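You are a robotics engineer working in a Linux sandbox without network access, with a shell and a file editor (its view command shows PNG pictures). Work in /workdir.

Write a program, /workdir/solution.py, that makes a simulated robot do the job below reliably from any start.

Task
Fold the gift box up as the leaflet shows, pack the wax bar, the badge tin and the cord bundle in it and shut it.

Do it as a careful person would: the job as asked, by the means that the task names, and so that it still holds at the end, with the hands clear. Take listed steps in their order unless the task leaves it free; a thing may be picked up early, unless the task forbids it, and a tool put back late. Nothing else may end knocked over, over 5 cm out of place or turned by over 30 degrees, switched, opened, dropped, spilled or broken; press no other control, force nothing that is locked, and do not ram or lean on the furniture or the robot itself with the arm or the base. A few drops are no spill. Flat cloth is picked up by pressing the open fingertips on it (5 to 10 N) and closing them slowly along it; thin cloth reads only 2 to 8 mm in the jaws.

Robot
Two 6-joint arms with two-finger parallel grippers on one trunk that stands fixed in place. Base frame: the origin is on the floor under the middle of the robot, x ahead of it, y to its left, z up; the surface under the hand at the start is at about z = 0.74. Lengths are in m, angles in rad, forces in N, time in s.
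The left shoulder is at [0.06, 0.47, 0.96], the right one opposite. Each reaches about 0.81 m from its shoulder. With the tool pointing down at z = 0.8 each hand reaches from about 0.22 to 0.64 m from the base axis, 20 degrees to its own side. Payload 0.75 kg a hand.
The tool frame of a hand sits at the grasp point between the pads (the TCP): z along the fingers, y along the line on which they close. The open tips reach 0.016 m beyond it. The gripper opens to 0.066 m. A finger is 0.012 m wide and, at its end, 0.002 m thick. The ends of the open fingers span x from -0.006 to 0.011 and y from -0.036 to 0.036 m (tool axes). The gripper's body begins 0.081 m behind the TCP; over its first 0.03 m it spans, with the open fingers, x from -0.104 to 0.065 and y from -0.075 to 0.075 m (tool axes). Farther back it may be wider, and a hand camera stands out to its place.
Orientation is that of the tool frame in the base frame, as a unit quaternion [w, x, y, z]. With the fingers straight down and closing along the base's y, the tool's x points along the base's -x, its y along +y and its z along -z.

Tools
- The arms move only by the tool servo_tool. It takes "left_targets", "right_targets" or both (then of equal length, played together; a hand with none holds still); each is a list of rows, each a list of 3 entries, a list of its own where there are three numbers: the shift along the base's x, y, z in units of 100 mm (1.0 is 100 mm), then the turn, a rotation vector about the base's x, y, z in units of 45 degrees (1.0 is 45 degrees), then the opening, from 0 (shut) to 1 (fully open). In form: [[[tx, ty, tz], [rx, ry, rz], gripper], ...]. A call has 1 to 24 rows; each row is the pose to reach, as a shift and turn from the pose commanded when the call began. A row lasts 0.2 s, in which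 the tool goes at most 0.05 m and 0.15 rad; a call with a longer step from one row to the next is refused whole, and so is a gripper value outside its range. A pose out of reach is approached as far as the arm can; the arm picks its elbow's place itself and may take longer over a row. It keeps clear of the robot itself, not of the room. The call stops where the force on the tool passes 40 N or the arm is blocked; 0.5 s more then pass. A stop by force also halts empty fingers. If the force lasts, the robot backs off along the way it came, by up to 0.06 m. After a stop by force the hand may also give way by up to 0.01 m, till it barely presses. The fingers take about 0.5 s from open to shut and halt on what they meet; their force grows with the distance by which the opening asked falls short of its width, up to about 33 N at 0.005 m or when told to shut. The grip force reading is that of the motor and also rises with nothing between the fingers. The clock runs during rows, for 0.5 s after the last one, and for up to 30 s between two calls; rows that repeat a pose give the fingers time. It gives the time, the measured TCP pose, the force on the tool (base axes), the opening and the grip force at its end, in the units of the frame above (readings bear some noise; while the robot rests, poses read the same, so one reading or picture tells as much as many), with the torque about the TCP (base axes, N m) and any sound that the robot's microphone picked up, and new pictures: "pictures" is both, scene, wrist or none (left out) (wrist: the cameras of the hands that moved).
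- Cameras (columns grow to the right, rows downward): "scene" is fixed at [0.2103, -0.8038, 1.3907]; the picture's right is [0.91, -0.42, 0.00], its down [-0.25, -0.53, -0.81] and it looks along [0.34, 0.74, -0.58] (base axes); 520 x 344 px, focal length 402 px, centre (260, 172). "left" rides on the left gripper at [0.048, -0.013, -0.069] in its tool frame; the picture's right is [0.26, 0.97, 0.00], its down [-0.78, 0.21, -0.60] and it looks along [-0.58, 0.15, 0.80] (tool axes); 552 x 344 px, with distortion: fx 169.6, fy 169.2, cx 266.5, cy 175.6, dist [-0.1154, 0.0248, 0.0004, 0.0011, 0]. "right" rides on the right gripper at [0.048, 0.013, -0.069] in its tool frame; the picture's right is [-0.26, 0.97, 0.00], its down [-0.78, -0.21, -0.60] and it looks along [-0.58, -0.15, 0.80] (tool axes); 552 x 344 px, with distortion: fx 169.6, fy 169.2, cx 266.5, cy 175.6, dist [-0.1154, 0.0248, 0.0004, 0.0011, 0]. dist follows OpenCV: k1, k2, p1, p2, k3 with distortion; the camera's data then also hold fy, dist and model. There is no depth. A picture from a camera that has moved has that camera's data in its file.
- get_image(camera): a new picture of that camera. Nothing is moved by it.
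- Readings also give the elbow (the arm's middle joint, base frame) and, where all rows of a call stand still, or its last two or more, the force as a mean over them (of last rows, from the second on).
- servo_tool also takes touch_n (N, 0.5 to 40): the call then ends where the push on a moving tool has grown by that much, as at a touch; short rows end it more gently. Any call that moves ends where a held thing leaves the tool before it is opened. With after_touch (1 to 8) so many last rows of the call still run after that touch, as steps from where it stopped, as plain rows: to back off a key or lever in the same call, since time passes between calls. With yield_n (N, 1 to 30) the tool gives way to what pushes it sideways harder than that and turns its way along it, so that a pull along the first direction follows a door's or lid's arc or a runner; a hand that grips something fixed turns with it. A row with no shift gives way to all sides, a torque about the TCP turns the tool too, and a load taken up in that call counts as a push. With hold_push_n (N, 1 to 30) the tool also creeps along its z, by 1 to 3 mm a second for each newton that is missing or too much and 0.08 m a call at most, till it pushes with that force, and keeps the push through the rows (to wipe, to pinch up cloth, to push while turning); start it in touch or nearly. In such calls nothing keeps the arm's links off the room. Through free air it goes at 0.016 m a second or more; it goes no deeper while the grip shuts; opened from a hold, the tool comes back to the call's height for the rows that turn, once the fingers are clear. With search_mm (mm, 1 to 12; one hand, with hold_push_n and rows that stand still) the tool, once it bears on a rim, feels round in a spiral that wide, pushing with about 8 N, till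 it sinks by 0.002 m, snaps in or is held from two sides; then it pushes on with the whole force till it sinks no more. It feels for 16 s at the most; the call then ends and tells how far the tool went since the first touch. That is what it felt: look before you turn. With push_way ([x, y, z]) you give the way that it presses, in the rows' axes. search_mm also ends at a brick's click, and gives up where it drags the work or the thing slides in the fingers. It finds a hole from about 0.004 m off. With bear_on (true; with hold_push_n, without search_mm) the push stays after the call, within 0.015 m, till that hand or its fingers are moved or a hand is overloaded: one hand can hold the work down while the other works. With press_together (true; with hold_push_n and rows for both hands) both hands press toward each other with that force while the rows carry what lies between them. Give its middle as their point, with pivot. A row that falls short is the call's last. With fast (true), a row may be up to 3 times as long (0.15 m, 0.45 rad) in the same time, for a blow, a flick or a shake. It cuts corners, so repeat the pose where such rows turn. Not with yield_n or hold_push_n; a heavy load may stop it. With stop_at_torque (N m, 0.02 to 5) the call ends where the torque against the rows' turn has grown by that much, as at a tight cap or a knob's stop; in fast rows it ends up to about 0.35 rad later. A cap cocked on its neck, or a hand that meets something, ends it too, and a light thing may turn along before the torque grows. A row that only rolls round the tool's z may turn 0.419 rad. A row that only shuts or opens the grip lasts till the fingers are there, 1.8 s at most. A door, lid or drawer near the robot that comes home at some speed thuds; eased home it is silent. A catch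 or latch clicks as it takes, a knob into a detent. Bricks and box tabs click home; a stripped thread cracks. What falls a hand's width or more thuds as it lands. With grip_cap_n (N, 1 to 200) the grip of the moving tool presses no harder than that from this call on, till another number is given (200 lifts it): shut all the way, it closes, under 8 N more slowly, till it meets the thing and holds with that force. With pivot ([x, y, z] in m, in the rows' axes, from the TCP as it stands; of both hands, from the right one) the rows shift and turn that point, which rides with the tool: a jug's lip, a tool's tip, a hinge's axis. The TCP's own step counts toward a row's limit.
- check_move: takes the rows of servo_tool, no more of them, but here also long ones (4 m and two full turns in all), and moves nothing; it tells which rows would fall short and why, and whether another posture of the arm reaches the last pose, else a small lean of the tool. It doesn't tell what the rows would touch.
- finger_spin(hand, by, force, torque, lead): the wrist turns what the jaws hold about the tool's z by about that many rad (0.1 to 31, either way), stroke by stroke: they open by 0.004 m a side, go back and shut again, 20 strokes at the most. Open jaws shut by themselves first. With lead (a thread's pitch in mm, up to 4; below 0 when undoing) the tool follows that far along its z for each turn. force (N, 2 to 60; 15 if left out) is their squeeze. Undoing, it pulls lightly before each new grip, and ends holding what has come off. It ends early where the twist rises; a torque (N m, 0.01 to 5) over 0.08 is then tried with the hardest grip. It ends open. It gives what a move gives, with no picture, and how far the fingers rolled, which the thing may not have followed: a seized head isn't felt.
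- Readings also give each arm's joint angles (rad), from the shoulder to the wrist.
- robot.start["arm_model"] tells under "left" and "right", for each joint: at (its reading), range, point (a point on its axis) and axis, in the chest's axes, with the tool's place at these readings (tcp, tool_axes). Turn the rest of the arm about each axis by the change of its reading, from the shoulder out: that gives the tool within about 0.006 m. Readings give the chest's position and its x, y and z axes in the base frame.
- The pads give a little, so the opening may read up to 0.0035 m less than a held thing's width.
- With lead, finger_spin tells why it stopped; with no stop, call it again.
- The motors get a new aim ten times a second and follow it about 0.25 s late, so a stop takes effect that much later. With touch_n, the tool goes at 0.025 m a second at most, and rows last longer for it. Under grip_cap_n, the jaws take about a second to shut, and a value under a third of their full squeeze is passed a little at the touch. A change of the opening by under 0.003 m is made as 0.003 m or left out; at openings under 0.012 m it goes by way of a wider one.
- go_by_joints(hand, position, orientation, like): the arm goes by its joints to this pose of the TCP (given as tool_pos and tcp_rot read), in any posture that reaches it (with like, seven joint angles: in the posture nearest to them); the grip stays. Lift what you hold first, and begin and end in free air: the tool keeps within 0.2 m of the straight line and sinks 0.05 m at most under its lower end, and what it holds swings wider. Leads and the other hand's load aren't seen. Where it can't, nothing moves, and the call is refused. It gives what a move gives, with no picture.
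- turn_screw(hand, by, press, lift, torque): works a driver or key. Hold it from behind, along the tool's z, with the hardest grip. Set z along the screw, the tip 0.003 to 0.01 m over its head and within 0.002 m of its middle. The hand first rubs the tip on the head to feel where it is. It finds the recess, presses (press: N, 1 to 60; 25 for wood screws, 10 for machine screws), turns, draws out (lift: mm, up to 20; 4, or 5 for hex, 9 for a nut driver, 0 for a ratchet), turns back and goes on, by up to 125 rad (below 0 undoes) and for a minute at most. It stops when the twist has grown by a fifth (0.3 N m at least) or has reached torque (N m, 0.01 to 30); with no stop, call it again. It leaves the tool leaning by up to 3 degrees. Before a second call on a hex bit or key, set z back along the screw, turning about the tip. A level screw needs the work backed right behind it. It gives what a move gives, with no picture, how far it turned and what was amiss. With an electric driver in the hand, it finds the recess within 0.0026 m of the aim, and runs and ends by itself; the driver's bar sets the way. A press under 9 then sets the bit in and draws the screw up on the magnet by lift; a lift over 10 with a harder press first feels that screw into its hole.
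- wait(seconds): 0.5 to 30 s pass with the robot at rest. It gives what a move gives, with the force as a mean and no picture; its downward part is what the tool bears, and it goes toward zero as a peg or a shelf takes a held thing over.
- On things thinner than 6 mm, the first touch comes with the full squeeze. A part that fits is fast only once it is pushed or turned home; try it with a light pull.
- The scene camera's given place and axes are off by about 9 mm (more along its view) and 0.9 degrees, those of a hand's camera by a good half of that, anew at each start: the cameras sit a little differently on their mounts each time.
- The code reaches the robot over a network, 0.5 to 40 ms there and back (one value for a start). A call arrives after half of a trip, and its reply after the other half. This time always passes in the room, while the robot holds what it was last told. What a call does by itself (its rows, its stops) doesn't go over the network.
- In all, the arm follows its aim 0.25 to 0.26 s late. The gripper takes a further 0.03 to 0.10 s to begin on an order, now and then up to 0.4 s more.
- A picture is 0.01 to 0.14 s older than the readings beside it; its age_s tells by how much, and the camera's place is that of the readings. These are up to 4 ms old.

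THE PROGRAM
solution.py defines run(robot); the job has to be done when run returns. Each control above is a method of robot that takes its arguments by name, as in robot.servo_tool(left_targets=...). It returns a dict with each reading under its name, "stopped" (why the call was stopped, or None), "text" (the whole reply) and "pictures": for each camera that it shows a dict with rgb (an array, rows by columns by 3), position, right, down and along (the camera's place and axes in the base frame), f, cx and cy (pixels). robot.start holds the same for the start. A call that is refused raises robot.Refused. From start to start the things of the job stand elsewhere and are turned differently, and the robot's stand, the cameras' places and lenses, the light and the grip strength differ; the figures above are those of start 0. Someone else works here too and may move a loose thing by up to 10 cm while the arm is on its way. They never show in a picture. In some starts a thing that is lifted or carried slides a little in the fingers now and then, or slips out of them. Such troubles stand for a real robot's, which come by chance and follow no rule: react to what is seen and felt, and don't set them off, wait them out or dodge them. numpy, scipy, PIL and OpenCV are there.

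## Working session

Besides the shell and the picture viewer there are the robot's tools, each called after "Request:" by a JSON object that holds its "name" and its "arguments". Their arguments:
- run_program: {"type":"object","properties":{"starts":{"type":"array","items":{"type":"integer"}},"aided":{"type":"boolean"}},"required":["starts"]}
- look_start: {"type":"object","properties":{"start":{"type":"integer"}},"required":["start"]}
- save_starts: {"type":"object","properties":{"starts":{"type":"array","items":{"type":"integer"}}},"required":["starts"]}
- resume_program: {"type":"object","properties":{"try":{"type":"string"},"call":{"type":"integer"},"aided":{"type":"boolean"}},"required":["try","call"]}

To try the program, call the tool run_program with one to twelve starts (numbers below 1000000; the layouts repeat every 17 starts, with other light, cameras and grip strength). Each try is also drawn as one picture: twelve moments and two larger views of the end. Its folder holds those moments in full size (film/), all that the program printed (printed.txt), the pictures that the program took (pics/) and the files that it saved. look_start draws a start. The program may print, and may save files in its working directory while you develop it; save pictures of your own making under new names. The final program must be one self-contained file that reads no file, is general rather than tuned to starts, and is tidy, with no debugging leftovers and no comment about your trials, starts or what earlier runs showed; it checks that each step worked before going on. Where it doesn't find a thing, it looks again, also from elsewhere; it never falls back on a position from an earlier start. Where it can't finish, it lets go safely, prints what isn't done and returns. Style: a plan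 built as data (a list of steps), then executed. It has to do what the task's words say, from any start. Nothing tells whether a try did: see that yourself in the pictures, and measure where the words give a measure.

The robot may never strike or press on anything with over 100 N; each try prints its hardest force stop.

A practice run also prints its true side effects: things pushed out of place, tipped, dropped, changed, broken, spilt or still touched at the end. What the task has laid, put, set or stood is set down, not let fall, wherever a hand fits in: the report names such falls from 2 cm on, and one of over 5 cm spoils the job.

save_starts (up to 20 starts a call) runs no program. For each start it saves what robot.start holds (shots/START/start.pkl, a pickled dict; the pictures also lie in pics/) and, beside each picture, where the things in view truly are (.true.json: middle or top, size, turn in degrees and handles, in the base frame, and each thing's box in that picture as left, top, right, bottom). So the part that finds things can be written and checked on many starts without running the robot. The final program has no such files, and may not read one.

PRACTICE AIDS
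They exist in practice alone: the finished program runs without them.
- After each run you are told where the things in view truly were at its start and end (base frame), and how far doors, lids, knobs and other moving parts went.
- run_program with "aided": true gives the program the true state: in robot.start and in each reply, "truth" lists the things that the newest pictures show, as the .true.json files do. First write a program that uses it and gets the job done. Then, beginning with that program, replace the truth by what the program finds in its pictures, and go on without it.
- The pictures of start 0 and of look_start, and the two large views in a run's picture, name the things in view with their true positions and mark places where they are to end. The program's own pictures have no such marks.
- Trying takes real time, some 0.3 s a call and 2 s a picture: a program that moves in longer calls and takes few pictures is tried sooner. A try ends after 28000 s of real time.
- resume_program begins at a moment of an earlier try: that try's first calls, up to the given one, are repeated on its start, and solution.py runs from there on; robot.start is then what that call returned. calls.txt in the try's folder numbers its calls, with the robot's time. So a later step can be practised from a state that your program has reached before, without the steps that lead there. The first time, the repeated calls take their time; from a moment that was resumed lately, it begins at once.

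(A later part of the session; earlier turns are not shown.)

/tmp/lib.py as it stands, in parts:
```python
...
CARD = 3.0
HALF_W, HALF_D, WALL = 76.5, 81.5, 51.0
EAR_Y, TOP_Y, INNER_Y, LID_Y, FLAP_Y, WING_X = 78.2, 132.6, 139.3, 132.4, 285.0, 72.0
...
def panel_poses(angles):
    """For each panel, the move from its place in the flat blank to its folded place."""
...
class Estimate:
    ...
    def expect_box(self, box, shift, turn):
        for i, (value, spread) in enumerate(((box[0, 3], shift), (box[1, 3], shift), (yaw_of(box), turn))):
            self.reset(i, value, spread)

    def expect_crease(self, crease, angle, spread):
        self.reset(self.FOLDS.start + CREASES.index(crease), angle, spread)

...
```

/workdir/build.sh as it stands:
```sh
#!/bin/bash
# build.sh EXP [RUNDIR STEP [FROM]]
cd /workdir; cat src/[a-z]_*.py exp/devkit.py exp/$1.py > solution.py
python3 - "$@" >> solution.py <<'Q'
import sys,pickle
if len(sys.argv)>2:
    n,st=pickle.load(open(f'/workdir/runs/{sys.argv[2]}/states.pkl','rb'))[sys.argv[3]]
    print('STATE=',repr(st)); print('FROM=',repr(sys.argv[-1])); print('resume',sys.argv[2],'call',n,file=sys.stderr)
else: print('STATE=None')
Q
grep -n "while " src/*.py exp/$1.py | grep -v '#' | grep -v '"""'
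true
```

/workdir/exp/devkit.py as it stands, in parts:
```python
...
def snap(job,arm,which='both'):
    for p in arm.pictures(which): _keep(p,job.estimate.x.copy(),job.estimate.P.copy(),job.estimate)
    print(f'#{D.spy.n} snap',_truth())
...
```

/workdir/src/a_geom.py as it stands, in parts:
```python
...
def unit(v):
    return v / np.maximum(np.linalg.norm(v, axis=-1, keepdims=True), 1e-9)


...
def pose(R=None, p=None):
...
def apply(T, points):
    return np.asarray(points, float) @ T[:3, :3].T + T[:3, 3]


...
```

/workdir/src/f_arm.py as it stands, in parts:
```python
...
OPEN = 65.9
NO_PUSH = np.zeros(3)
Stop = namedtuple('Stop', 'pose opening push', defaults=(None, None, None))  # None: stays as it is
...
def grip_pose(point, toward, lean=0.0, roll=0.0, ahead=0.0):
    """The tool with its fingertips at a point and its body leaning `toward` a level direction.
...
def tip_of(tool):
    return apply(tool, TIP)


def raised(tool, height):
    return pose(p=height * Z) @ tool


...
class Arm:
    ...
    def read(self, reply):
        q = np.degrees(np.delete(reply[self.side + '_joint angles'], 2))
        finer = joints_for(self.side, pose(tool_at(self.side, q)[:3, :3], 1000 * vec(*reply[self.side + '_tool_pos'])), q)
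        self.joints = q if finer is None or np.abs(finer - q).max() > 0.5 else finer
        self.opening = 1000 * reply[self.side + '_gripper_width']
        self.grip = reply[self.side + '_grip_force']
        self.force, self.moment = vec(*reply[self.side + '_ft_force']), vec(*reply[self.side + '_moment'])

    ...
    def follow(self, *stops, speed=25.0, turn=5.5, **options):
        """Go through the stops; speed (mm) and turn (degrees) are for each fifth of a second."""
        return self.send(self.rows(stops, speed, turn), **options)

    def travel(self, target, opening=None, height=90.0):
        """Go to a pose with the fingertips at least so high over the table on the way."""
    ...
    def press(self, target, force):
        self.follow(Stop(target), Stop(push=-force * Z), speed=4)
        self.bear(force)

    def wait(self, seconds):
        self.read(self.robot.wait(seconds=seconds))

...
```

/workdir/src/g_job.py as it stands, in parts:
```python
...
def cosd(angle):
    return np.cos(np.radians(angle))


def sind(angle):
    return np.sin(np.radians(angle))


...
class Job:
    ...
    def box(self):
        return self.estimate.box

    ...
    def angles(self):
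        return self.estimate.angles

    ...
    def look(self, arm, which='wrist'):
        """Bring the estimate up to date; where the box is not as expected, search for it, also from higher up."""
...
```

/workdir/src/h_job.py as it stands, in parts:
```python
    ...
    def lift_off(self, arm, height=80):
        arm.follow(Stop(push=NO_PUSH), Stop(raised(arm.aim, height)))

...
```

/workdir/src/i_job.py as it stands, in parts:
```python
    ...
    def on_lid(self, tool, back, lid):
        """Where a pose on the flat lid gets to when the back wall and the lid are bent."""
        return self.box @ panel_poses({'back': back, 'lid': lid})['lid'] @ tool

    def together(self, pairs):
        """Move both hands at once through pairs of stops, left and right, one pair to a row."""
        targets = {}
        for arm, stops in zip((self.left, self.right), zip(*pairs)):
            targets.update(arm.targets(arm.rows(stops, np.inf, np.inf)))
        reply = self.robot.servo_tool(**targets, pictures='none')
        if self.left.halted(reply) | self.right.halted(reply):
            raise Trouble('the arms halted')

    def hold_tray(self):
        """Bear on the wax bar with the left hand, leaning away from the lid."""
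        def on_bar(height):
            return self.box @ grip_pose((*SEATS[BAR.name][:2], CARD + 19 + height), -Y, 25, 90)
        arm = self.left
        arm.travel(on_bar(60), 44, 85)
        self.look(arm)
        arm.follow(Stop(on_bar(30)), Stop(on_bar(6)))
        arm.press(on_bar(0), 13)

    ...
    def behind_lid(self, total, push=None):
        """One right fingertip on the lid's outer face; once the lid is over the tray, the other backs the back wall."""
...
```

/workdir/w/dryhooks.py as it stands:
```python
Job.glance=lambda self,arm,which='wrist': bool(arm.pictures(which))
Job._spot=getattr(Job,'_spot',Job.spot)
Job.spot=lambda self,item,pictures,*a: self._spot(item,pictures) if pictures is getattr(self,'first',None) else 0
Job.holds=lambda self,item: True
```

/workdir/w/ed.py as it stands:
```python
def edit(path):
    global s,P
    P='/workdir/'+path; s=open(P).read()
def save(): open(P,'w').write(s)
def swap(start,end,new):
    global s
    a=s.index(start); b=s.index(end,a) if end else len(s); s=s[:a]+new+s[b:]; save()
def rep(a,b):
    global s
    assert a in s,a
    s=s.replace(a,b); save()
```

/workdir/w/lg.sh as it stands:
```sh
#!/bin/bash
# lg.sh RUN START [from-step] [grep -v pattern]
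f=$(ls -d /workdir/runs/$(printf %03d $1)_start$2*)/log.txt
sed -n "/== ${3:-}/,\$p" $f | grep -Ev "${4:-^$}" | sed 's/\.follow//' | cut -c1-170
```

View /workdir/runs/045_start3/film.png

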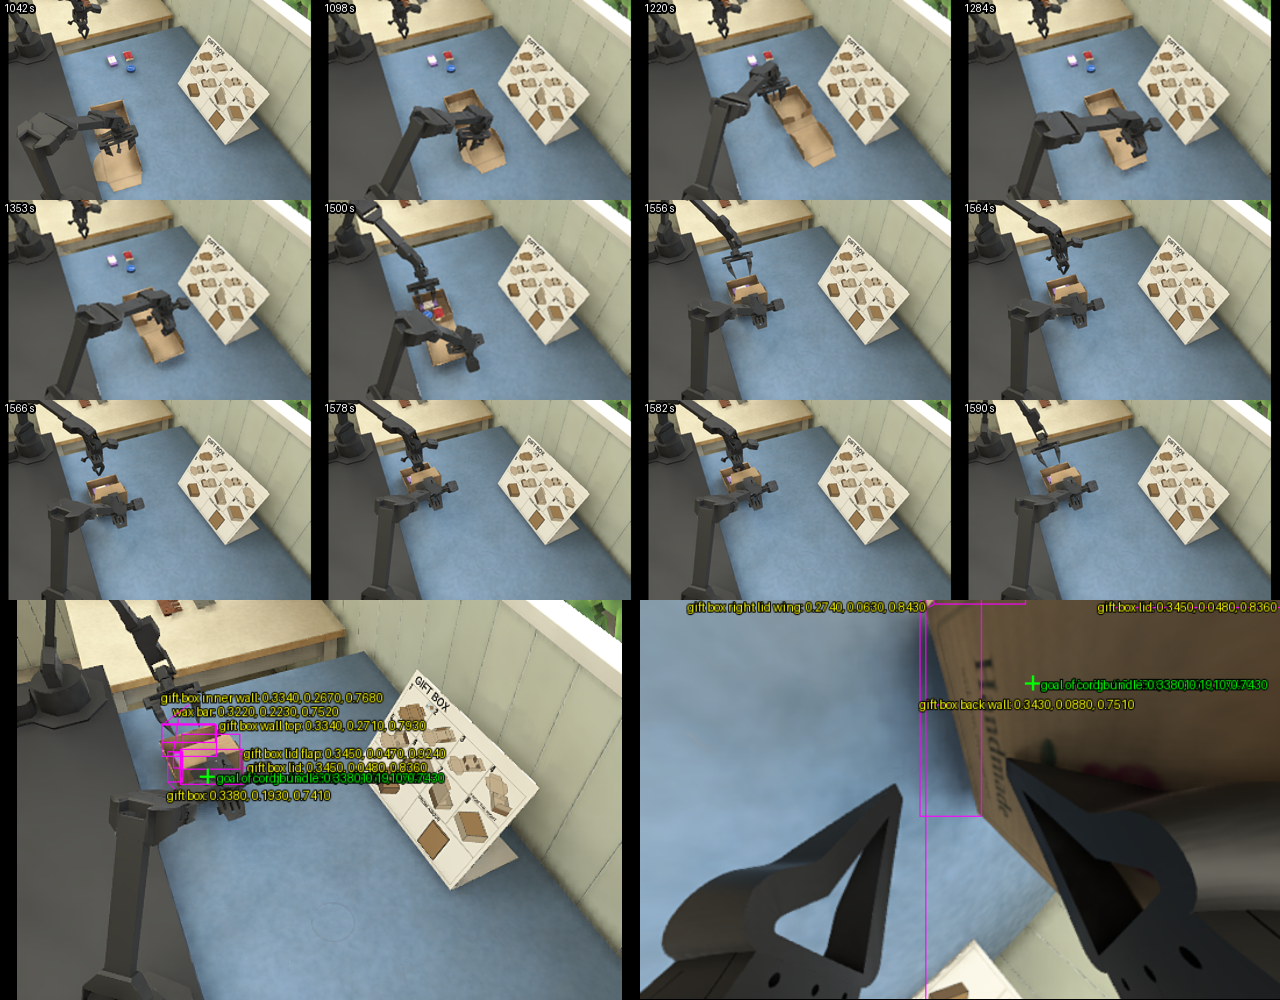

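```bash
cd /workdir && w/lg.sh 43 3 hold 'travel|look' | cut -c1-200 | head -70; echo; w/lg.sh 44 3 tuck 'travel|look' | cut -c1-200 | head -50
```

```text
== hold at call 729
#732 1489s hold_tray l [13 -28 29] L25 e[0.6 1.6 1.1] F[-1 1 2] w43.5/0 | 343,-19,177 
#733 1491s hold_tray.press l [13 -29 24] L25 e[0.9 0.9 2.0] F[-2 2 16] w43.5/0 | 343,-19,177 
== lift at call 733
#737 1498s lift_lid r [-69 223 22] L35 e[3.2 1.4 -0.1] F[3 1 3] w39.6/0 | 343,-19,177 
#738 1500s lift_lid r [-70 224 22] L35 e[1.7 1.6 -0.3] F[3 3 3] w1.8/30 | 343,-19,177 w-=90.8
#739 1505s lift_lid r [-73 145 117] L31 e[-0.8 3.5 -2.3] F[5 11 -4] w1.8/30 | 343,-18,177 s+=88.2 be+=81.0 fe+=90.0 back=27.9 lid=37.5 w-=89.5
#740 1514s wait r [-73 144 119] L31 e[-1.3 2.4 -0.7] F[3 6 -0] w1.8/30 | 343,-18,177 be+=82.5 back=29.8 lid=35.7
#741 1517s lift_lid r [-72 209 64] L13 e[-0.3 1.6 -0.0] F[-6 -4 -4] w1.8/30 | 343,-18,177 lid=11.4 w-=90.5
#742 1518s lift_lid r [-73 206 126] L13 e[-1.3 -0.5 2.3] F[-0 1 -3] w39.9/0 | 343,-18,177 back=10.6
== swing at call 742
#746 1532s swing_lid r [0 262 14] L45 e[0.5 -0.4 -0.6] F[3 1 3] w66.0/0 | 343,-18,177 
#747 1535s swing_lid r [-1 226 111] L45 e[-1.4 1.3 1.7] F[0 0 -5] w66.0/0 | 343,-18,177 lid=25.8
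#748 1539s swing_lid r [-2 147 141] L45 e[-1.6 2.2 -1.4] F[4 5 -0] w66.0/0 | 343,-18,177 be+=84.9 lid=36.8 be-=85.7
#749 1542s swing_lid r [-0 60 139] L37 e[-0.4 1.7 -0.6] F[3 7 0] w66.0/0 | 343,-18,177 be+=88.5 back=76.4
#750 1549s wait r [-1 59 139] L37 e[-1.2 0.5 -0.4] F[3 5 1] w66.0/0 | 343,-18,177 back=78.9 lid=33.8
#751 1550s lift_off l [12 -29 71] L25 e[-0.1 0.5 -1.5] F[0 1 -4] w43.5/0 | 343,-17,177 lid=33.3
#752 1552s swing_lid l [-0 -145 92] L50 e[-0.3 -0.4 -1.6] F[-5 3 -3] w66.0/0 | 343,-17,177 be-=88.8
#753 1554s swing_lid r [-1 36 133] L34 e[-1.1 1.1 -0.4] F[3 7 1] w66.0/0 | 343,-17,177 be+=89.5 back=89.1 lid=32.6 be-=89.5
#754 1555s swing_lid r [-2 20 124] L31 e[-1.8 1.7 0.9] F[4 7 1] w66.0/0 | 343,-14,177 be+=90.0 back=90.5 lid=40.1 be-=90.0
#755 1556s swing_lid r [-2 8 113] L28 e[-2.2 0.9 1.3] F[3 7 1] w66.0/0 | 344,-14,177 lid=50.0
#756 1558s swing_lid r [-2 -3 98] L25 e[-2.0 0.2 2.3] F[3 7 1] w66.0/0 | 344,-14,177 lid=60.8
== tuck at call 756
#758 1561s tuck_flap l [-1 -84 105] L50 e[-0.6 -1.1 0.9] F[5 -3 2] w66.0/0 | 344,-14,177 flap=64.0
#759 1562s tuck_flap l [-1 -79 101] L50 e[-0.8 -1.4 0.7] F[3 -5 1] w66.0/0 | 344,-14,177 flap=72.7
#760 1563s tuck_flap l [-1 -73 97] L50 e[-1.2 -0.8 0.5] F[3 -5 3] w66.0/0 | 344,-14,177 lid=61.2 flap=85.6
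#761 1564s tuck_flap l [-0 -65 96] L50 e[-0.1 1.1 3.0] F[4 -6 3] w66.0/0 | 344,-14,177 back=86.8 lid=65.7 flap=94.7
#762 snap | 344,-14,177 back=86.2 lid=66.4 flap=93.7
#763 1566s both l [0 -67 83] L50 e[0.2 2.0 1.7] F[-1 -0 2] w66.0/0 | 343,-16,177 back=85.3 w+=95.5 lid=72.9 flap=89.8
#763 1566s both r [-1 -0 90] L23 e[-1.6 1.0 1.5] F[3 6 1] w66.0/0 | 343,-16,177 
#764 1567s both l [-0 -70 71] L50 e[-0.3 1.5 2.6] F[0 -1 4] w66.0/0 | 343,-17,177 back=86.0 lid=77.6 flap=87.3
#764 1567s both r [-1 -4 82] L21 e[-1.3 0.3 1.9] F[4 8 3] w66.0/0 | 343,-17,177 
#765 1569s both l [-5 -75 56] L50 e[-5.1 -2.6 1.7] F[-1 -4 3] w66.0/0 | 343,-17,177 fe+=90.7 back=90.5 front=90.2 lid=72.6 flap=93.8
#765 1569s both r [-1 -8 83] L20 e[-1.5 -1.2 11.0] F[6 14 12] w66.0/0 | 343,-17,177 
#766 snap | 343,-17,177 
#767 1572s tuck_flap l [-0 -113 53] L50 e[-0.2 -0.5 -0.8] F[-3 3 -4] w66.0/0 | 344,-16,177 s+=88.7 fe+=89.7 front=89.5 flap=91.2
#768 1573s tuck_flap r [-4 -14 83] L21 e[-4.0 -5.4 17.4] F[6 10 14] w66.0/0 | 346,-12,176 
#769 1574s tuck_flap r [-4 -16 83] L21 e[-4.3 -7.1 23.9] F[3 11 21] w66.0/0 | 346,-9,176 flap=90.7
#770 1574s tuck_flap r [-3 -17 63] L20 e[-3.3 -6.7 10.6] F[1 1 7] w66.0/0 | 346,-11,176 lid=85.4 flap=41.9
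== shut at call 770
#771 1576s shut_lid r [-3 -16 61] L20 e[-3.0 -6.5 8.9] F[-2 -1 10] w65.7/0 | 346,-11,176 back=89.8 lid=87.1 flap=29.0
#772 1576s shut_lid r [-2 -15 59] L20 e[-2.8 -5.5 6.9] F[-4 -5 18] w65.4/0 | 346,-11,176 back=88.4 lid=89.7 flap=11.0
#773 1589s wait r [-2 -14 59] L20 e[-2.5 -4.3 6.6] F[-3 -3 17] w65.7/0 | 345,-11,176 back=87.5 front=90.5 lid=90.8 flap=6.6
#774 1591s shut_lid r [-2 -12 65] L19 e[-2.0 -2.1 2.8] F[-2 -2 -3] w66.0/0 | 345,-11,176 back=87.1 front=89.5 lid=87.4 flap=24.4
#775 1595s shut_lid r [-0 -9 212] L19 e[-0.9 0.6 -0.2] F[-0 1 -3] w66.0/0 | 346,-11,176 be+=86.6 lid=56.1 flap=31.6
#776 snap | 346,-11,176 
#777 1616s wait r [-0 -11 219] L19 e[-0.5 -1.5 6.9] F[-0 -1 -2] w66.0/0 | 346,-11,176 
#778 1637s wait r [0 -12 222] L20 e[-0.2 -2.6 9.6] F[-1 -1 -1] w66.0/0 | 346,-11,176 
#779 1657s wait r [1 -13 222] L20 e[0.2 -2.8 10.1] F[-2 -3 -0] w66.0/0 | 346,-11,176 
#780 snap | 346,-11,176 
END call 780 real 473s s+=89 be+=87 fe+=90 back=87 front=90 rim=80 inner=99 w+=95 s-=89 lid=56 be-=90 flap=32 w-=90 fe-=90

== tuck at call 756
#758 1561s tuck_flap l [-1 -84 105] L50 e[-0.7 0.0 0.4] F[4 -3 3] w66.0/0 | 344,-14,177 flap=64.2
#759 1562s in l [-1 -78 100] L50 e[-1.2 -0.6 1.5] F[4 -4 3] w66.0/0 | 344,-14,177 lid=61.4 flap=74.0
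#759 1562s in r [-2 3 97] L25 e[-2.1 -0.1 1.4] F[3 5 1] w66.0/0 | 344,-14,177 
#760 1564s in l [-2 -70 97] L50 e[-2.1 -0.5 1.9] F[5 -6 2] w66.0/0 | 344,-14,177 flap=89.8
#760 1564s in r [-2 2 97] L25 e[-2.1 -0.3 1.2] F[-0 4 2] w66.0/0 | 344,-14,177 
#761 1565s in l [-3 -61 99] L51 e[-2.9 -0.7 4.0] F[4 -7 1] w66.0/0 | 343,-16,177 back=84.7 lid=69.7 be-=89.2 flap=92.0
#761 1565s in r [-2 1 96] L25 e[-2.1 -1.3 0.5] F[0 5 4] w66.0/0 | 343,-16,177 
#762 snap | 343,-16,177 
#763 1568s down l [-1 -61 91] L51 e[-1.4 1.0 4.3] F[-2 -1 2] w66.0/0 | 342,-20,177 back=85.3 lid=73.4 flap=83.4
#763 1568s down r [-0 2 90] L23 e[-0.9 1.6 -1.2] F[3 8 2] w66.0/0 | 342,-20,177 
#764 1569s down l [-1 -65 80] L50 e[-1.2 -0.3 2.8] F[0 -3 3] w66.0/0 | 342,-20,177 back=86.0 w+=95.1 lid=77.5 flap=82.8
#764 1569s down r [-0 -1 82] L22 e[-0.8 1.5 -2.0] F[4 8 2] w66.0/0 | 342,-20,177 
#765 1571s down l [-6 -70 71] L50 e[-6.2 -4.1 4.8] F[1 -6 6] w66.0/0 | 342,-20,177 back=89.5 lid=74.1 flap=86.8
#765 1571s down r [-1 -5 82] L21 e[-1.1 0.5 5.0] F[5 13 10] w66.0/0 | 342,-20,177 
#766 1572s down l [-8 -73 61] L50 e[-7.7 -7.3 1.8] F[1 -10 6] w66.0/0 | 342,-20,177 back=90.6 front=90.5 lid=72.9 be-=90.1 flap=89.2
#766 1572s down r [-0 -6 82] L20 e[-1.0 1.4 12.1] F[8 21 19] w66.0/1 | 342,-20,177 
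#767 snap | 342,-20,177 
#768 1576s tuck_flap l [1 -106 58] L50 e[1.1 -0.3 -1.7] F[-4 3 -5] w66.0/0 | 345,-16,177 back=90.1 front=89.5 lid=80.0 flap=63.9
#769 1577s tuck_flap r [-0 -9 65] L19 e[-0.6 -0.6 -0.3] F[3 5 4] w66.0/0 | 345,-16,177 lid=84.0 flap=52.2
#770 1578s tuck_flap r [-0 -10 61] L19 e[-0.6 -0.6 2.6] F[2 5 8] w66.0/0 | 345,-16,177 s+=89.0 back=90.5 lid=86.0 flap=36.1
#771 1579s tuck_flap r [-0 -11 59] L19 e[-0.9 -1.3 7.2] F[3 6 13] w66.0/0 | 345,-15,177 lid=87.3 flap=18.0
== shut at call 771
#772 1580s shut_lid r [-0 -12 58] L19 e[-1.0 -2.2 6.4] F[2 5 13] w66.0/0 | 345,-14,177 lid=87.7 flap=12.5
#773 1580s shut_lid r [-0 -12 58] L19 e[-0.8 -2.2 6.1] F[1 3 16] w65.7/0 | 345,-14,177 flap=11.2
#774 1593s wait r [-0 -12 58] L19 e[-0.7 -2.3 5.9] F[0 2 18] w65.7/0 | 345,-14,177 front=90.2 flap=10.4
#775 1595s shut_lid r [-1 -12 64] L19 e[-2.0 -2.2 1.5] F[-2 -2 -3] w66.0/0 | 346,-13,177 be+=89.6 back=89.6 front=89.5 lid=85.7 flap=27.7
#776 1599s shut_lid r [-1 -10 212] L19 e[-1.3 -0.2 -0.1] F[-1 1 -4] w66.0/0 | 346,-13,177 back=86.7 lid=82.9 flap=35.7
#777 snap | 346,-13,177 
#778 1620s wait r [0 -12 218] L19 e[-0.5 -2.1 6.3] F[-2 -2 0] w66.0/0 | 346,-13,177 lid=82.4
#779 1641s wait r [1 -12 221] L20 e[0.0 -2.4 9.1] F[-2 -1 -1] w66.0/0 | 346,-13,177 lid=82.0
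#780 1661s wait r [1 -13 223] L20 e[0.3 -2.9 10.6] F[-0 -2 0] w66.0/0 | 346,-13,177 
#781 snap | 346,-13,177 
END call 781 real 100s s+=89 be+=89 fe+=90 back=87 front=90 rim=80 inner=99 w+=95 s-=89 lid=82 be-=90 flap=36 w-=90 fe-=90
```

```bash
cd /workdir && sed -n '/def behind_lid/,/def shut_lid/p' runs/043_start3/solution.py; w/lg.sh 43 3 tuck travel | grep look | head; cat w/dry.py | head -60
```

```text
    def behind_lid(self, total, push=None):
        """The open fingertips against the lid's outer face, with the back wall and the lid bent by so much in all."""
        lid = np.interp(total, (0, 78, 129, 180), (0, 39, 39, 90))
        spot = pose(p=(0, LID_Y + np.interp(total, (55, 100), (130, 95)), -4))
        lean = np.interp(total, (90, 170), (45, 20))
        return Stop(grip_pose(self.on_lid(spot, total - lid, lid)[:3, 3], self.box[:3, 1], lean, -90), push=push)

    def before_flap(self, lid, flap, off=0.0):
        """The left fingertips at the flap's outer face."""
        spot = apply(panel_poses({'back': 90, 'lid': lid, 'flap': flap})['flap'], (0, FLAP_Y + 29, 0))
        return Stop(self.box @ grip_pose(spot - (0, 3 + off, 3.7), -Y, 50, 90))

    def swing_lid(self):
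        arm = self.right
        start = self.behind_lid(7).pose
        back = pose(p=50 * self.box[:3, 1]) @ start
        arm.travel(raised(back, 50), OPEN, 130)
        arm.follow(Stop(back), Stop(start), speed=12)
        for a in range(10, 110, 35):
            arm.follow(*(self.behind_lid(total) for total in range(a, a + 36, 5)), speed=10)
        arm.wait(6)
        self.lift_off(self.left, 50)
        self.left.follow(Stop(self.before_flap(66, 62, 60).pose, OPEN))
        for total in (125, 135, 145, 156):
            arm.follow(self.behind_lid(total), speed=5)

    def tuck_flap(self):
        left, right = self.left, self.right
        for crease, angle, spread in (('back', 90, 0.5), ('lid', 64, 3), ('back ear+', 90, 0.5), ('back ear-', 90, 0.5)):
            self.estimate.expect_crease(crease, angle, spread)
        self.estimate.expect_box(self.box, 5, 1)
        self.look(left, 'both')
        lid, flap = self.angles['lid'], self.angles['flap']
        left.follow(self.before_flap(lid, flap, 12), self.before_flap(lid, flap, 2), speed=8)
        start = left.aim
        for t in (0.33, 0.67, 1):
            end = self.before_flap(lid, 101).pose
            left.follow(Stop(blend(start, end, t, TIP), push=5 * t * self.box[:3, 1]), speed=3)
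        snap(self, left)
        hold = right.aim @ inv(self.behind_lid(90 + lid).pose)
        for a in (0, 4, 8):
            self.together([(self.before_flap(b - 1, 101), Stop(hold @ self.behind_lid(90 + b).pose)) for b in np.linspace(lid, 78, 13)[a + 1:a + 5]])
            _show(left, 'both'); _show(right, 'both')
        snap(self, left)
        left.follow(Stop(push=NO_PUSH), Stop(pose(p=-40 * self.box[:3, 1]) @ left.aim), speed=5)
        for total in (172, 176, 180):
            right.follow(Stop(hold @ self.behind_lid(total).pose), speed=4)

    def shut_lid(self):
#757 look s 225/6/2 moved[ 0.   1.2 -0.5] err[-6.4 -5.1 -0.9] lid=61(61) w+=99(96)
#757 look l 68/5/3 moved[0.7 4.4 0.1] err[-5.6 -0.7 -0.8] lid=62(61) w+=99(96)
import sys,pickle,os
os.chdir('/workdir'); exec(open('solution.py').read())
class Fake:
    dry=True
    class Refused(Exception): pass
    def __init__(s,i):
        s.start=pickle.load(open(f'shots/{i}/start.pkl','rb')); s.t=0; s.w={'left':66,'right':66}; s.job=None
        s.q={h:np.degrees(np.delete(s.start[h+'_joint angles'],2)) for h in s.w}; s.cmd={h:tool_at(h,s.q[h]) for h in s.w}
    def attach(s,job):
        s.job=job
        for h,a in job.arms.items(): s.cmd[h]=a.sent; s.q[h]=a.joints
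        exec(open('/workdir/w/dryhooks.py').read(),globals())
    def reply(s,pics={}):
        d={'text':'','stopped':None,'t':s.t,'pictures':pics}
        for h in s.w:
            a=s.job and s.job.arms[h]; q=a.aim_joints if a else s.q[h]
            d.update({h+'_joint angles':np.insert(np.radians(q),2,0),h+'_tool_pos':tool_at(h,q)[:3,3]/1e3,h+'_ft_force':-a.push if a else [0,0,0],h+'_gripper_width':max(s.w[h],2.5)/1e3,h+'_grip_force':12,h+'_moment':[0,0,0] if not a else np.cross(unit(a.estimate.box[:3,3]-a.tool[:3,3]),Z)})
        return d
    def go_by_joints(s,hand,position,orientation):
        s.cmd[hand]=pose(Rotation.from_quat([*orientation[1:],orientation[0]]).as_matrix(),1e3*vec(*position)); s.t+=1.3; return s.reply()
    def servo_tool(s,pictures='none',**k):
        pics={}
        for h in s.w:
            if h+'_targets' not in k: continue
            rows=k[h+'_targets']; assert 1<=len(rows)<=24; C=last=s.cmd[h]
            for sh,tu,g in rows:
                T=pose(rot(45*vec(*tu))@C[:3,:3],C[:3,3]+100*vec(*sh))
                assert np.linalg.norm((T-last)[:3,3])<50 and np.linalg.norm(rotvec(T@inv(last)))<8.55,('row too long',(T-last)[:3,3],rotvec(T@inv(last)))
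                last=T; s.w[h]=g*65.9; check(s,h,T)
            s.cmd[h]=last; s.t+=.2*len(rows)+.5
            if pictures in('wrist','both'): pics[h]=s.start['pictures'][h]
            if pictures in('scene','both'): pics['scene']=s.start['pictures']['scene']
        return s.reply(pics)
    def wait(s,seconds): s.t+=seconds; return s.reply()
    def check_move(s,**k): return {'text':''}
def boxpts(x,y,z): return [(a,b,c) for a in np.linspace(*x,3) for b in np.linspace(*y,3) for c in z]
BODY=np.array(boxpts((-28,28),(-75,75),(-72,-95))+boxpts((35,65),(-30,30),(-60,-88))+boxpts((-104,-35),(-28,28),(-80,-130))+boxpts((-30,30),(-30,30),(-160,-200,-230)))
worst={}
def check(s,h,T):
    P=apply(T,BODY); o='left' if h=='right' else 'right'; tag=sys._getframe(2); 
    for what,v in (('table',P[:,2].min()-740),('slab',np.maximum(P[:,0]-185,P[:,2]-830).min()),('other',np.linalg.norm(P[:,None]-apply(s.cmd[o],BODY),axis=2).min()-25),('leaflet',(680+.35*(P[:,2]-740)-P[:,0]+1e3*(P[:,1]>170)).min())):
        if v<8 and v<worst.get((what,D.spy.n),99): worst[what,D.spy.n]=round(v)
for i in sys.argv[1:]:
    worst.clear(); run(Fake(int(i))); print('close:',worst)
```

```bash
cd /workdir && ls runs/044_start3/ && python3 -c "
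from PIL import Image
import glob
fs=sorted(glob.glob('runs/044_start3/my_7*'))[:6]
print(fs)
W=Image.new('RGB',(552*3,344*2))
for i,f in enumerate(fs): W.paste(Image.open(f),(552*(i//2),344*(i%2)))
W.save('w/v.png')"
```

```text
calls.txt
film
film.png
log.pkl
log.txt
my_757_left.png
my_757_scene.png
my_762_left.png
my_762_scene.png
my_767_left.png
my_767_scene.png
my_777_right.png
my_777_scene.png
my_781_right.png
my_781_scene.png
pics
printed.txt
solution.py
states.pkl
['runs/044_start3/my_757_left.png', 'runs/044_start3/my_757_scene.png', 'runs/044_start3/my_762_left.png', 'runs/044_start3/my_762_scene.png', 'runs/044_start3/my_767_left.png', 'runs/044_start3/my_767_scene.png']
```

View /workdir/w/v.png

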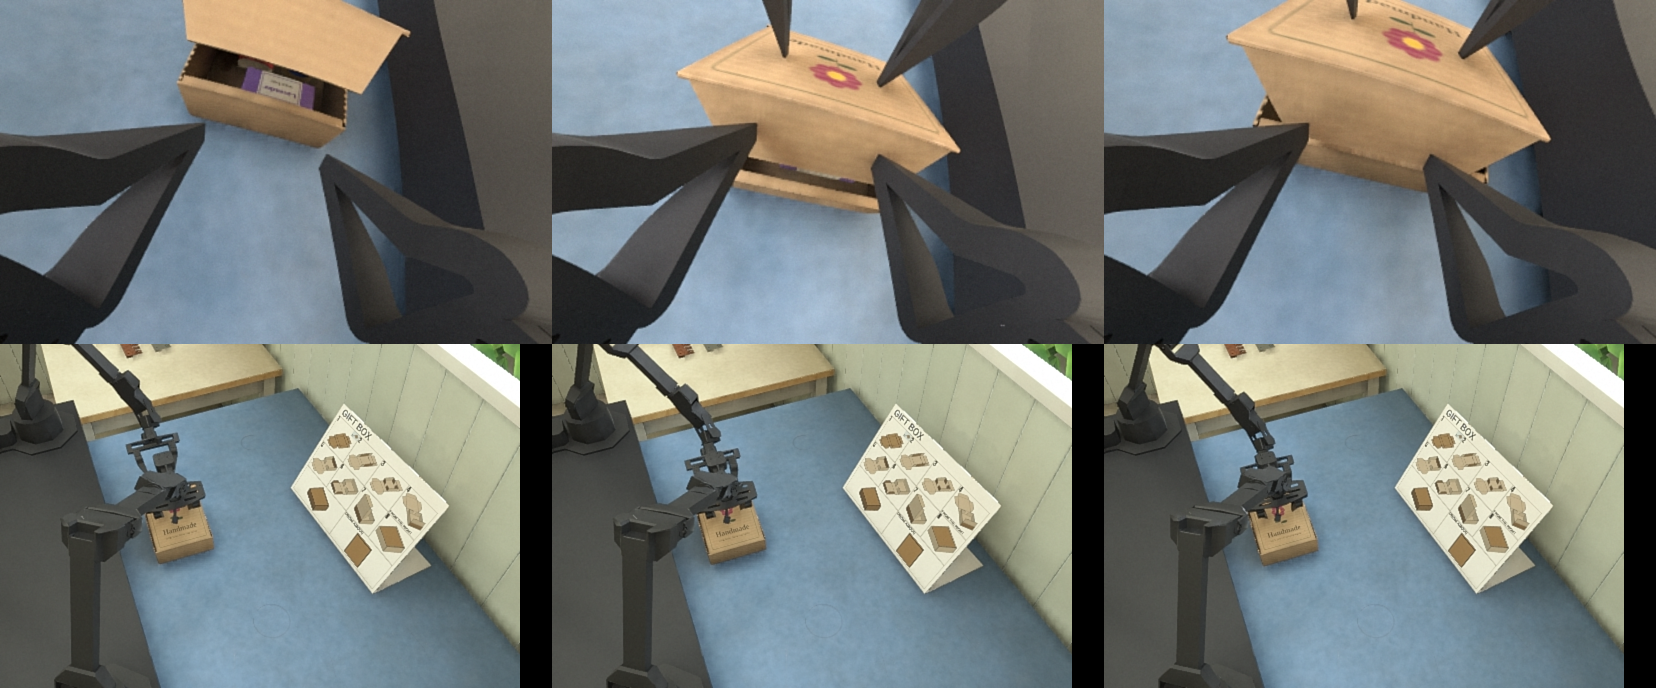

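```bash
cd /workdir && cp -r src old/src_045 && cat > w/e.py <<'E'
exec(open('w/ed.py').read())
edit('src/i_job.py')
swap('    def together(','    def hold_tray','')
swap('    def behind_lid',None,'''    def behind_lid(self, total):
        """The open fingertips against the lid's outer face, with the back wall and the lid bent by so much in all."""
        lid = np.interp(total, (0, 78, 129, 180), (0, 39, 39, 90))
        spot = pose(p=(0, LID_Y + np.interp(total, (55, 100), (130, 95)), -4))
        lean = np.interp(total, (90, 170), (45, 20))
        return grip_pose(self.on_lid(spot, total - lid, lid)[:3, 3], self.box[:3, 1], lean, -90)

    def before_flap(self, lid, flap, off=0.0):
        """The left fingertips so far off the flap's outer face."""
        slant = lid + flap - 90 - 50
        spot = (0, FLAP_Y + 24.5 + 4.8 * cosd(slant), -off - 4.8 * abs(sind(slant)))
        return self.box @ grip_pose(apply(panel_poses({'back': 90, 'lid': lid, 'flap': flap})['flap'], spot), -Y, 50, 90)

    def swing_lid(self):
        """Swing the lid over the tray with the right hand; the left leaves the tray just in time."""
        arm = self.right
        start = self.behind_lid(7)
        back = pose(p=50 * self.box[:3, 1]) @ start
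        arm.travel(raised(back, 50), OPEN, 130)
        arm.follow(Stop(back), Stop(start), speed=12)
        arm.follow(*(Stop(self.behind_lid(total)) for total in range(10, 116, 5)), speed=10)
        arm.wait(6)
        self.lift_off(self.left, 50)
        self.left.follow(Stop(pose(p=-60 * self.box[:3, 1]) @ self.before_flap(66, 62), OPEN))
        arm.follow(*(Stop(self.behind_lid(total)) for total in (125, 135, 145, 156)), speed=5)

    def tuck_flap(self):
        """The left hand takes the lid over by its flap and bends that in, while the right holds the box at the hinge."""
        def on_hinge(height):
            return self.box @ grip_pose((0, HALF_D - 14, 60 + height), Y, 22, -90)

        def bend(lid, flap):
            way = unit(apply(self.box, (0, HALF_D, WALL)) - tip_of(self.before_flap(lid, flap)))
            return Stop(self.before_flap(lid, flap), push=np.interp(flap - rest, (0, 8, 50), (1, 4, 11)) * way - 1.5 * Z)
        left, right = self.left, self.right
        for crease, angle, spread in (('back', 90, 0.5), ('lid', 62, 3), ('back ear+', 90, 0.5), ('back ear-', 90, 0.5)):
            self.estimate.expect_crease(crease, angle, spread)
        self.estimate.expect_box(self.box, 5, 1)
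        self.look(left, 'both')
        lid, rest = self.angles['lid'], self.angles['flap']
        left.follow(Stop(self.before_flap(lid, rest, 14)), Stop(self.before_flap(lid, rest)), bend(lid + 3, rest + 3), speed=6)
        right.follow(Stop(raised(right.aim, 20)), Stop(on_hinge(55)), speed=10)
        snap(self, right)
        right.follow(Stop(on_hinge(8)), speed=10)
        right.press(on_hinge(0), 18)
        right.follow(Stop(push=right.push - 6 * self.box[:3, 1]))
        snap(self, left)
        for part in np.split(np.linspace((lid + 3, rest + 3), (68, 112), 12), 4):
            left.follow(*(bend(*state) for state in part), speed=3)
        snap(self, left)
        for part in np.split(np.linspace(68, 77.5, 9), 3):
            left.follow(*(bend(angle, 112) for angle in part), speed=3)
        snap(self, left)
        left.follow(Stop(push=NO_PUSH), Stop(pose(p=(0, 0, 4) - 40 * self.box[:3, 1]) @ left.aim), speed=5)
        left.wait(3)

    def shut_lid(self):
        def on_top(height):
            return self.box @ grip_pose((0, -52, WALL + CARD + height), -Y, 30, 90)
        left, right = self.left, self.right
        left.follow(Stop(raised(left.aim, 60)), Stop(on_top(50)))
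        left.follow(Stop(on_top(20)), speed=6)
        left.follow(Stop(on_top(6)), speed=6)
        left.press(on_top(0), 14)
        self.lift_off(right, 130)
        left.wait(12)
        left.follow(Stop(push=NO_PUSH), Stop(raised(left.aim, 10)), speed=3)
        left.follow(Stop(raised(left.aim, 120)), speed=8)
        snap(self, left)
        for _ in range(3):
            left.wait(20)
        snap(self, left)
''')
E
python3 w/e.py && ./build.sh f9 043_start3 tuck && cat w/dryhooks.py
```

```text
Job.glance=lambda self,arm,which='wrist': bool(arm.pictures(which))
Job._spot=getattr(Job,'_spot',Job.spot)
Job.spot=lambda self,item,pictures,*a: self._spot(item,pictures) if pictures is getattr(self,'first',None) else 0
Job.holds=lambda self,item: Trueresume 043_start3 call 756
```

```bash
cd /workdir && timeout 280 python3 w/dry.py 3 | grep -E 'END|FAIL|close'
```

```text
END call 788 real 0s s+=89 be+=90 fe+=90 back=90 front=90 rim=80 inner=99 w+=96 s-=89 lid=61 be-=90 flap=63 w-=90 fe-=90
close: {}
```

Request:
{"name": "resume_program", "arguments": {"try": "043_start3", "call": 756, "aided": true}}

```text
start 3: the program ran to its end; ended at 1678 s after 33 calls; force stops 0; side effects: none; picture: runs/046_start3/film.png
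truly, at the start (base frame, m): gift box middle [0.429, -0.108, 0.741], turned -167.0 degrees; wax bar middle [0.587, 0.271, 0.749], turned 76.0 degrees; gift box inside top [0.43, -0.11, 0.743], turned -167.0 degrees; badge tin middle [0.638, 0.165, 0.749], turned 11.0 degrees; cord bundle middle [0.559, 0.081, 0.749], turned -19.0 degrees; gift box right side middle [0.33, -0.13, 0.741], turned to -0.0 degrees (shut 90.0, open 0.0); gift box right back ear middle [0.353, -0.234, 0.741], turned to 0.0 degrees (shut 90.0, open 0.0); gift box right front ear middle [0.306, -0.025, 0.741], turned to -0.0 degrees (shut 90.0, open 0.0); gift box back wall middle [0.453, -0.213, 0.741], turned to -0.0 degrees (shut 90.0, open 0.0); gift box front wall middle [0.406, -0.003, 0.741], turned to -0.0 degrees (shut 90.0, open 0.0); gift box wall top middle [0.399, 0.025, 0.741], turned to -0.0 degrees (shut 90.0, open 0.0); gift box inner wall middle [0.393, 0.053, 0.741], turned to 0.0 degrees (shut 90.0, open 0.0); gift box right lid wing middle [0.386, -0.335, 0.741], turned to 0.0 degrees (shut 90.0, open 0.0); gift box left side middle [0.529, -0.086, 0.741], turned to -0.0 degrees (shut 90.0, open 0.0); gift box lid middle [0.475, -0.312, 0.741], turned to 0.0 degrees (shut 90.0, open 0.0); gift box left back ear middle [0.552, -0.19, 0.741], turned to 0.0 degrees (shut 90.0, open 0.0)
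truly, at the end (base frame, m): gift box middle [0.343, -0.014, 0.741], turned 176.0 degrees; gift box lid flap middle [0.346, 0.028, 0.905], turned to -5.2 degrees (shut 90.0, open 0.0); gift box lid middle [0.341, -0.045, 0.841], turned to 59.2 degrees (shut 90.0, open 0.0); gift box wall top middle [0.348, 0.064, 0.793], turned to 79.9 degrees (shut 90.0, open 0.0); gift box inner wall middle [0.348, 0.06, 0.768], turned to 99.1 degrees (shut 90.0, open 0.0); gift box front wall middle [0.348, 0.067, 0.767], turned to 89.5 degrees (shut 90.0, open 0.0); gift box back wall middle [0.338, -0.1, 0.767], turned to 81.0 degrees (shut 90.0, open 0.0); gift box left side middle [0.42, -0.019, 0.767], turned to 89.5 degrees (shut 90.0, open 0.0); gift box right side middle [0.267, -0.01, 0.767], turned to 89.5 degrees (shut 90.0, open 0.0)
truly, parts that move: gift box right side turns from 90 (shut) to 0 (open) degrees: -0 at the start, -0 to 89.5 on the way, 89.5 at the end; gift box right back ear turns from 90 (shut) to 0 (open) degrees: 0 at the start, 0 to 90 on the way, 90 at the end; gift box right front ear turns from 90 (shut) to 0 (open) degrees: -0 at the start, -0 to -0 on the way, -0 at the end; gift box back wall turns from 90 (shut) to 0 (open) degrees: -0 at the start, -0 to 90.5 on the way, 81 at the end; gift box front wall turns from 90 (shut) to 0 (open) degrees: -0 at the start, -0 to 89.5 on the way, 89.5 at the end; gift box wall top turns from 90 (shut) to 0 (open) degrees: -0 at the start, -0 to 79.9 on the way, 79.9 at the end; gift box inner wall turns from 90 (shut) to 0 (open) degrees: 0 at the start, 0 to 99.1 on the way, 99.1 at the end; gift box right lid wing turns from 90 (shut) to 0 (open) degrees: 0 at the start, 0 to 95.7 on the way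, 95.7 at the end
#789 snap | 343,-14,176 
END call 789 real 102s s+=90 be+=90 fe+=90 back=81 front=90 rim=80 inner=99 w+=96 s-=90 lid=59 be-=90 flap=-5 w-=90 fe-=90
```

```bash
cd /workdir && w/lg.sh 46 3 tuck 'travel' | cut -c1-200 | head -60; cat > w/v.py <<'E'
import sys,glob
from PIL import Image,ImageDraw
fs=[f for p in sys.argv[1:] for f in sorted(glob.glob(p))][:12]
n=min(3,len(fs)); W=Image.new('RGB',(552*n,344*((len(fs)+n-1)//n)))
for i,f in enumerate(fs):
    im=Image.open(f).convert('RGB'); ImageDraw.Draw(im).text((4,4),f.split('/')[-1],fill='yellow'); W.paste(im,(552*(i%n),344*(i//n)))
W.save('/workdir/w/v.png')
E
python3 w/v.py 'runs/046_start3/my_7*left.png' 'runs/046_start3/my_7*right.png'
```

```text
== tuck at call 756
#757 look s 223/4/2 moved[-0.   1.4 -0.5] err[-6.4 -5.  -0.8] lid=59(61) w+=99(96)
#757 look l 64/9/4 moved[0.6 3.6 0.1] err[-5.8 -1.4 -0.8] lid=62(61) w+=99(96)
#758 1562s tuck_flap l [1 -81 98] L50 e[1.3 -0.5 -2.1] F[0 0 3] w66.0/0 | 344,-14,177 lid=63.7 flap=69.3
#759 1565s tuck_flap r [1 67 116] L22 e[0.7 -0.8 1.1] F[-4 -6 -1] w66.0/0 | 344,-14,177 
#760 snap | 344,-14,177 
#761 1567s tuck_flap r [0 68 69] L22 e[0.5 0.0 0.9] F[-0 -2 4] w66.0/0 | 344,-14,177 
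#762 1568s tuck_flap.press r [2 70 57] L22 e[1.6 2.4 -2.8] F[-2 -5 13] w65.7/0 | 344,-14,177 back=86.5 lid=82.2 flap=63.9
#763 1569s tuck_flap.press r [2 70 57] L22 e[1.6 2.6 -3.1] F[-0 -3 15] w65.7/0 | 343,-14,177 lid=83.4
#764 1570s tuck_flap r [2 70 57] L22 e[1.7 2.2 -3.2] F[0 -0 15] w65.7/0 | 343,-14,177 lid=84.2 flap=61.0
#765 snap | 343,-14,177 lid=84.8 flap=58.7
#766 1572s tuck_flap l [2 -76 94] L50 e[2.4 1.4 -0.5] F[4 -4 2] w66.0/0 | 343,-14,177 back=86.9 lid=85.3 flap=56.5
#767 1573s tuck_flap l [3 -71 89] L50 e[2.8 2.6 0.1] F[4 -3 2] w66.0/0 | 343,-14,177 flap=55.9
#768 1574s tuck_flap l [4 -65 85] L50 e[4.0 4.5 0.4] F[5 -4 3] w66.0/0 | 343,-14,177 
#769 1576s tuck_flap l [6 -59 83] L51 e[5.7 5.1 1.1] F[4 -3 3] w66.0/0 | 343,-14,177 flap=55.3
#770 snap | 343,-14,177 
#771 1578s tuck_flap l [5 -59 78] L51 e[5.3 7.0 2.3] F[1 -1 2] w66.0/0 | 343,-14,177 lid=85.7 flap=54.8
#772 1580s tuck_flap l [5 -59 71] L51 e[5.2 8.3 4.3] F[-0 1 4] w66.0/0 | 343,-14,177 lid=87.8 flap=43.1
#773 1581s tuck_flap l [5 -59 64] L51 e[4.9 8.9 7.1] F[2 -0 6] w66.0/0 | 343,-14,177 lid=90.0 flap=21.5
#774 snap | 343,-14,177 s+=89.0 flap=19.9
#775 1585s tuck_flap l [0 -107 61] L50 e[0.3 0.8 -0.6] F[-3 3 -5] w66.0/0 | 343,-14,177 back=87.4 lid=89.6 flap=24.1
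#776 1588s wait l [0 -108 61] L50 e[0.4 -0.0 -0.3] F[-3 4 -4] w66.0/0 | 343,-14,177 flap=25.1
== shut at call 776
#777 1590s shut_lid l [1 -52 104] L30 e[1.0 0.5 0.4] F[4 -4 0] w66.0/0 | 343,-14,177 flap=25.7
#778 1592s shut_lid l [0 -53 74] L30 e[0.2 -0.7 -0.2] F[-1 0 2] w66.0/0 | 343,-14,177 
#779 1593s shut_lid l [0 -52 63] L30 e[0.3 0.2 2.6] F[-1 -1 5] w66.0/0 | 343,-14,177 lid=90.2 flap=18.6
#780 1594s shut_lid.press l [-0 -52 53] L30 e[-0.2 0.4 -0.5] F[-3 2 13] w66.0/0 | 343,-14,177 s+=89.4 lid=93.7 flap=-51.3
#781 1597s lift_off r [-2 68 191] L22 e[-2.5 0.5 1.2] F[-0 -0 -4] w66.0/0 | 343,-14,177 
#782 1609s wait l [-0 -52 53] L30 e[-0.0 0.3 -0.6] F[-2 1 16] w66.0/0 | 343,-14,177 
#783 1611s shut_lid l [2 -52 61] L30 e[2.0 -0.4 -2.5] F[-0 -0 -3] w66.0/0 | 343,-14,177 lid=90.5 flap=-6.2
#784 1615s shut_lid l [1 -51 183] L30 e[1.1 0.6 -0.9] F[0 0 -4] w66.0/0 | 343,-14,177 back=81.0 lid=59.2 flap=-5.4
#785 snap | 343,-14,176 
#786 1636s wait l [-0 -50 189] L31 e[-0.4 2.2 5.3] F[-1 0 -2] w66.0/0 | 343,-14,176 
#787 1657s wait l [-1 -49 192] L31 e[-0.6 2.6 7.5] F[-1 1 -1] w66.0/0 | 343,-14,176 
#788 1677s wait l [-1 -49 193] L31 e[-0.7 3.0 8.8] F[-2 0 -0] w66.0/0 | 343,-14,176 
#789 snap | 343,-14,176 
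END call 789 real 102s s+=90 be+=90 fe+=90 back=81 front=90 rim=80 inner=99 w+=96 s-=90 lid=59 be-=90 flap=-5 w-=90 fe-=90
```

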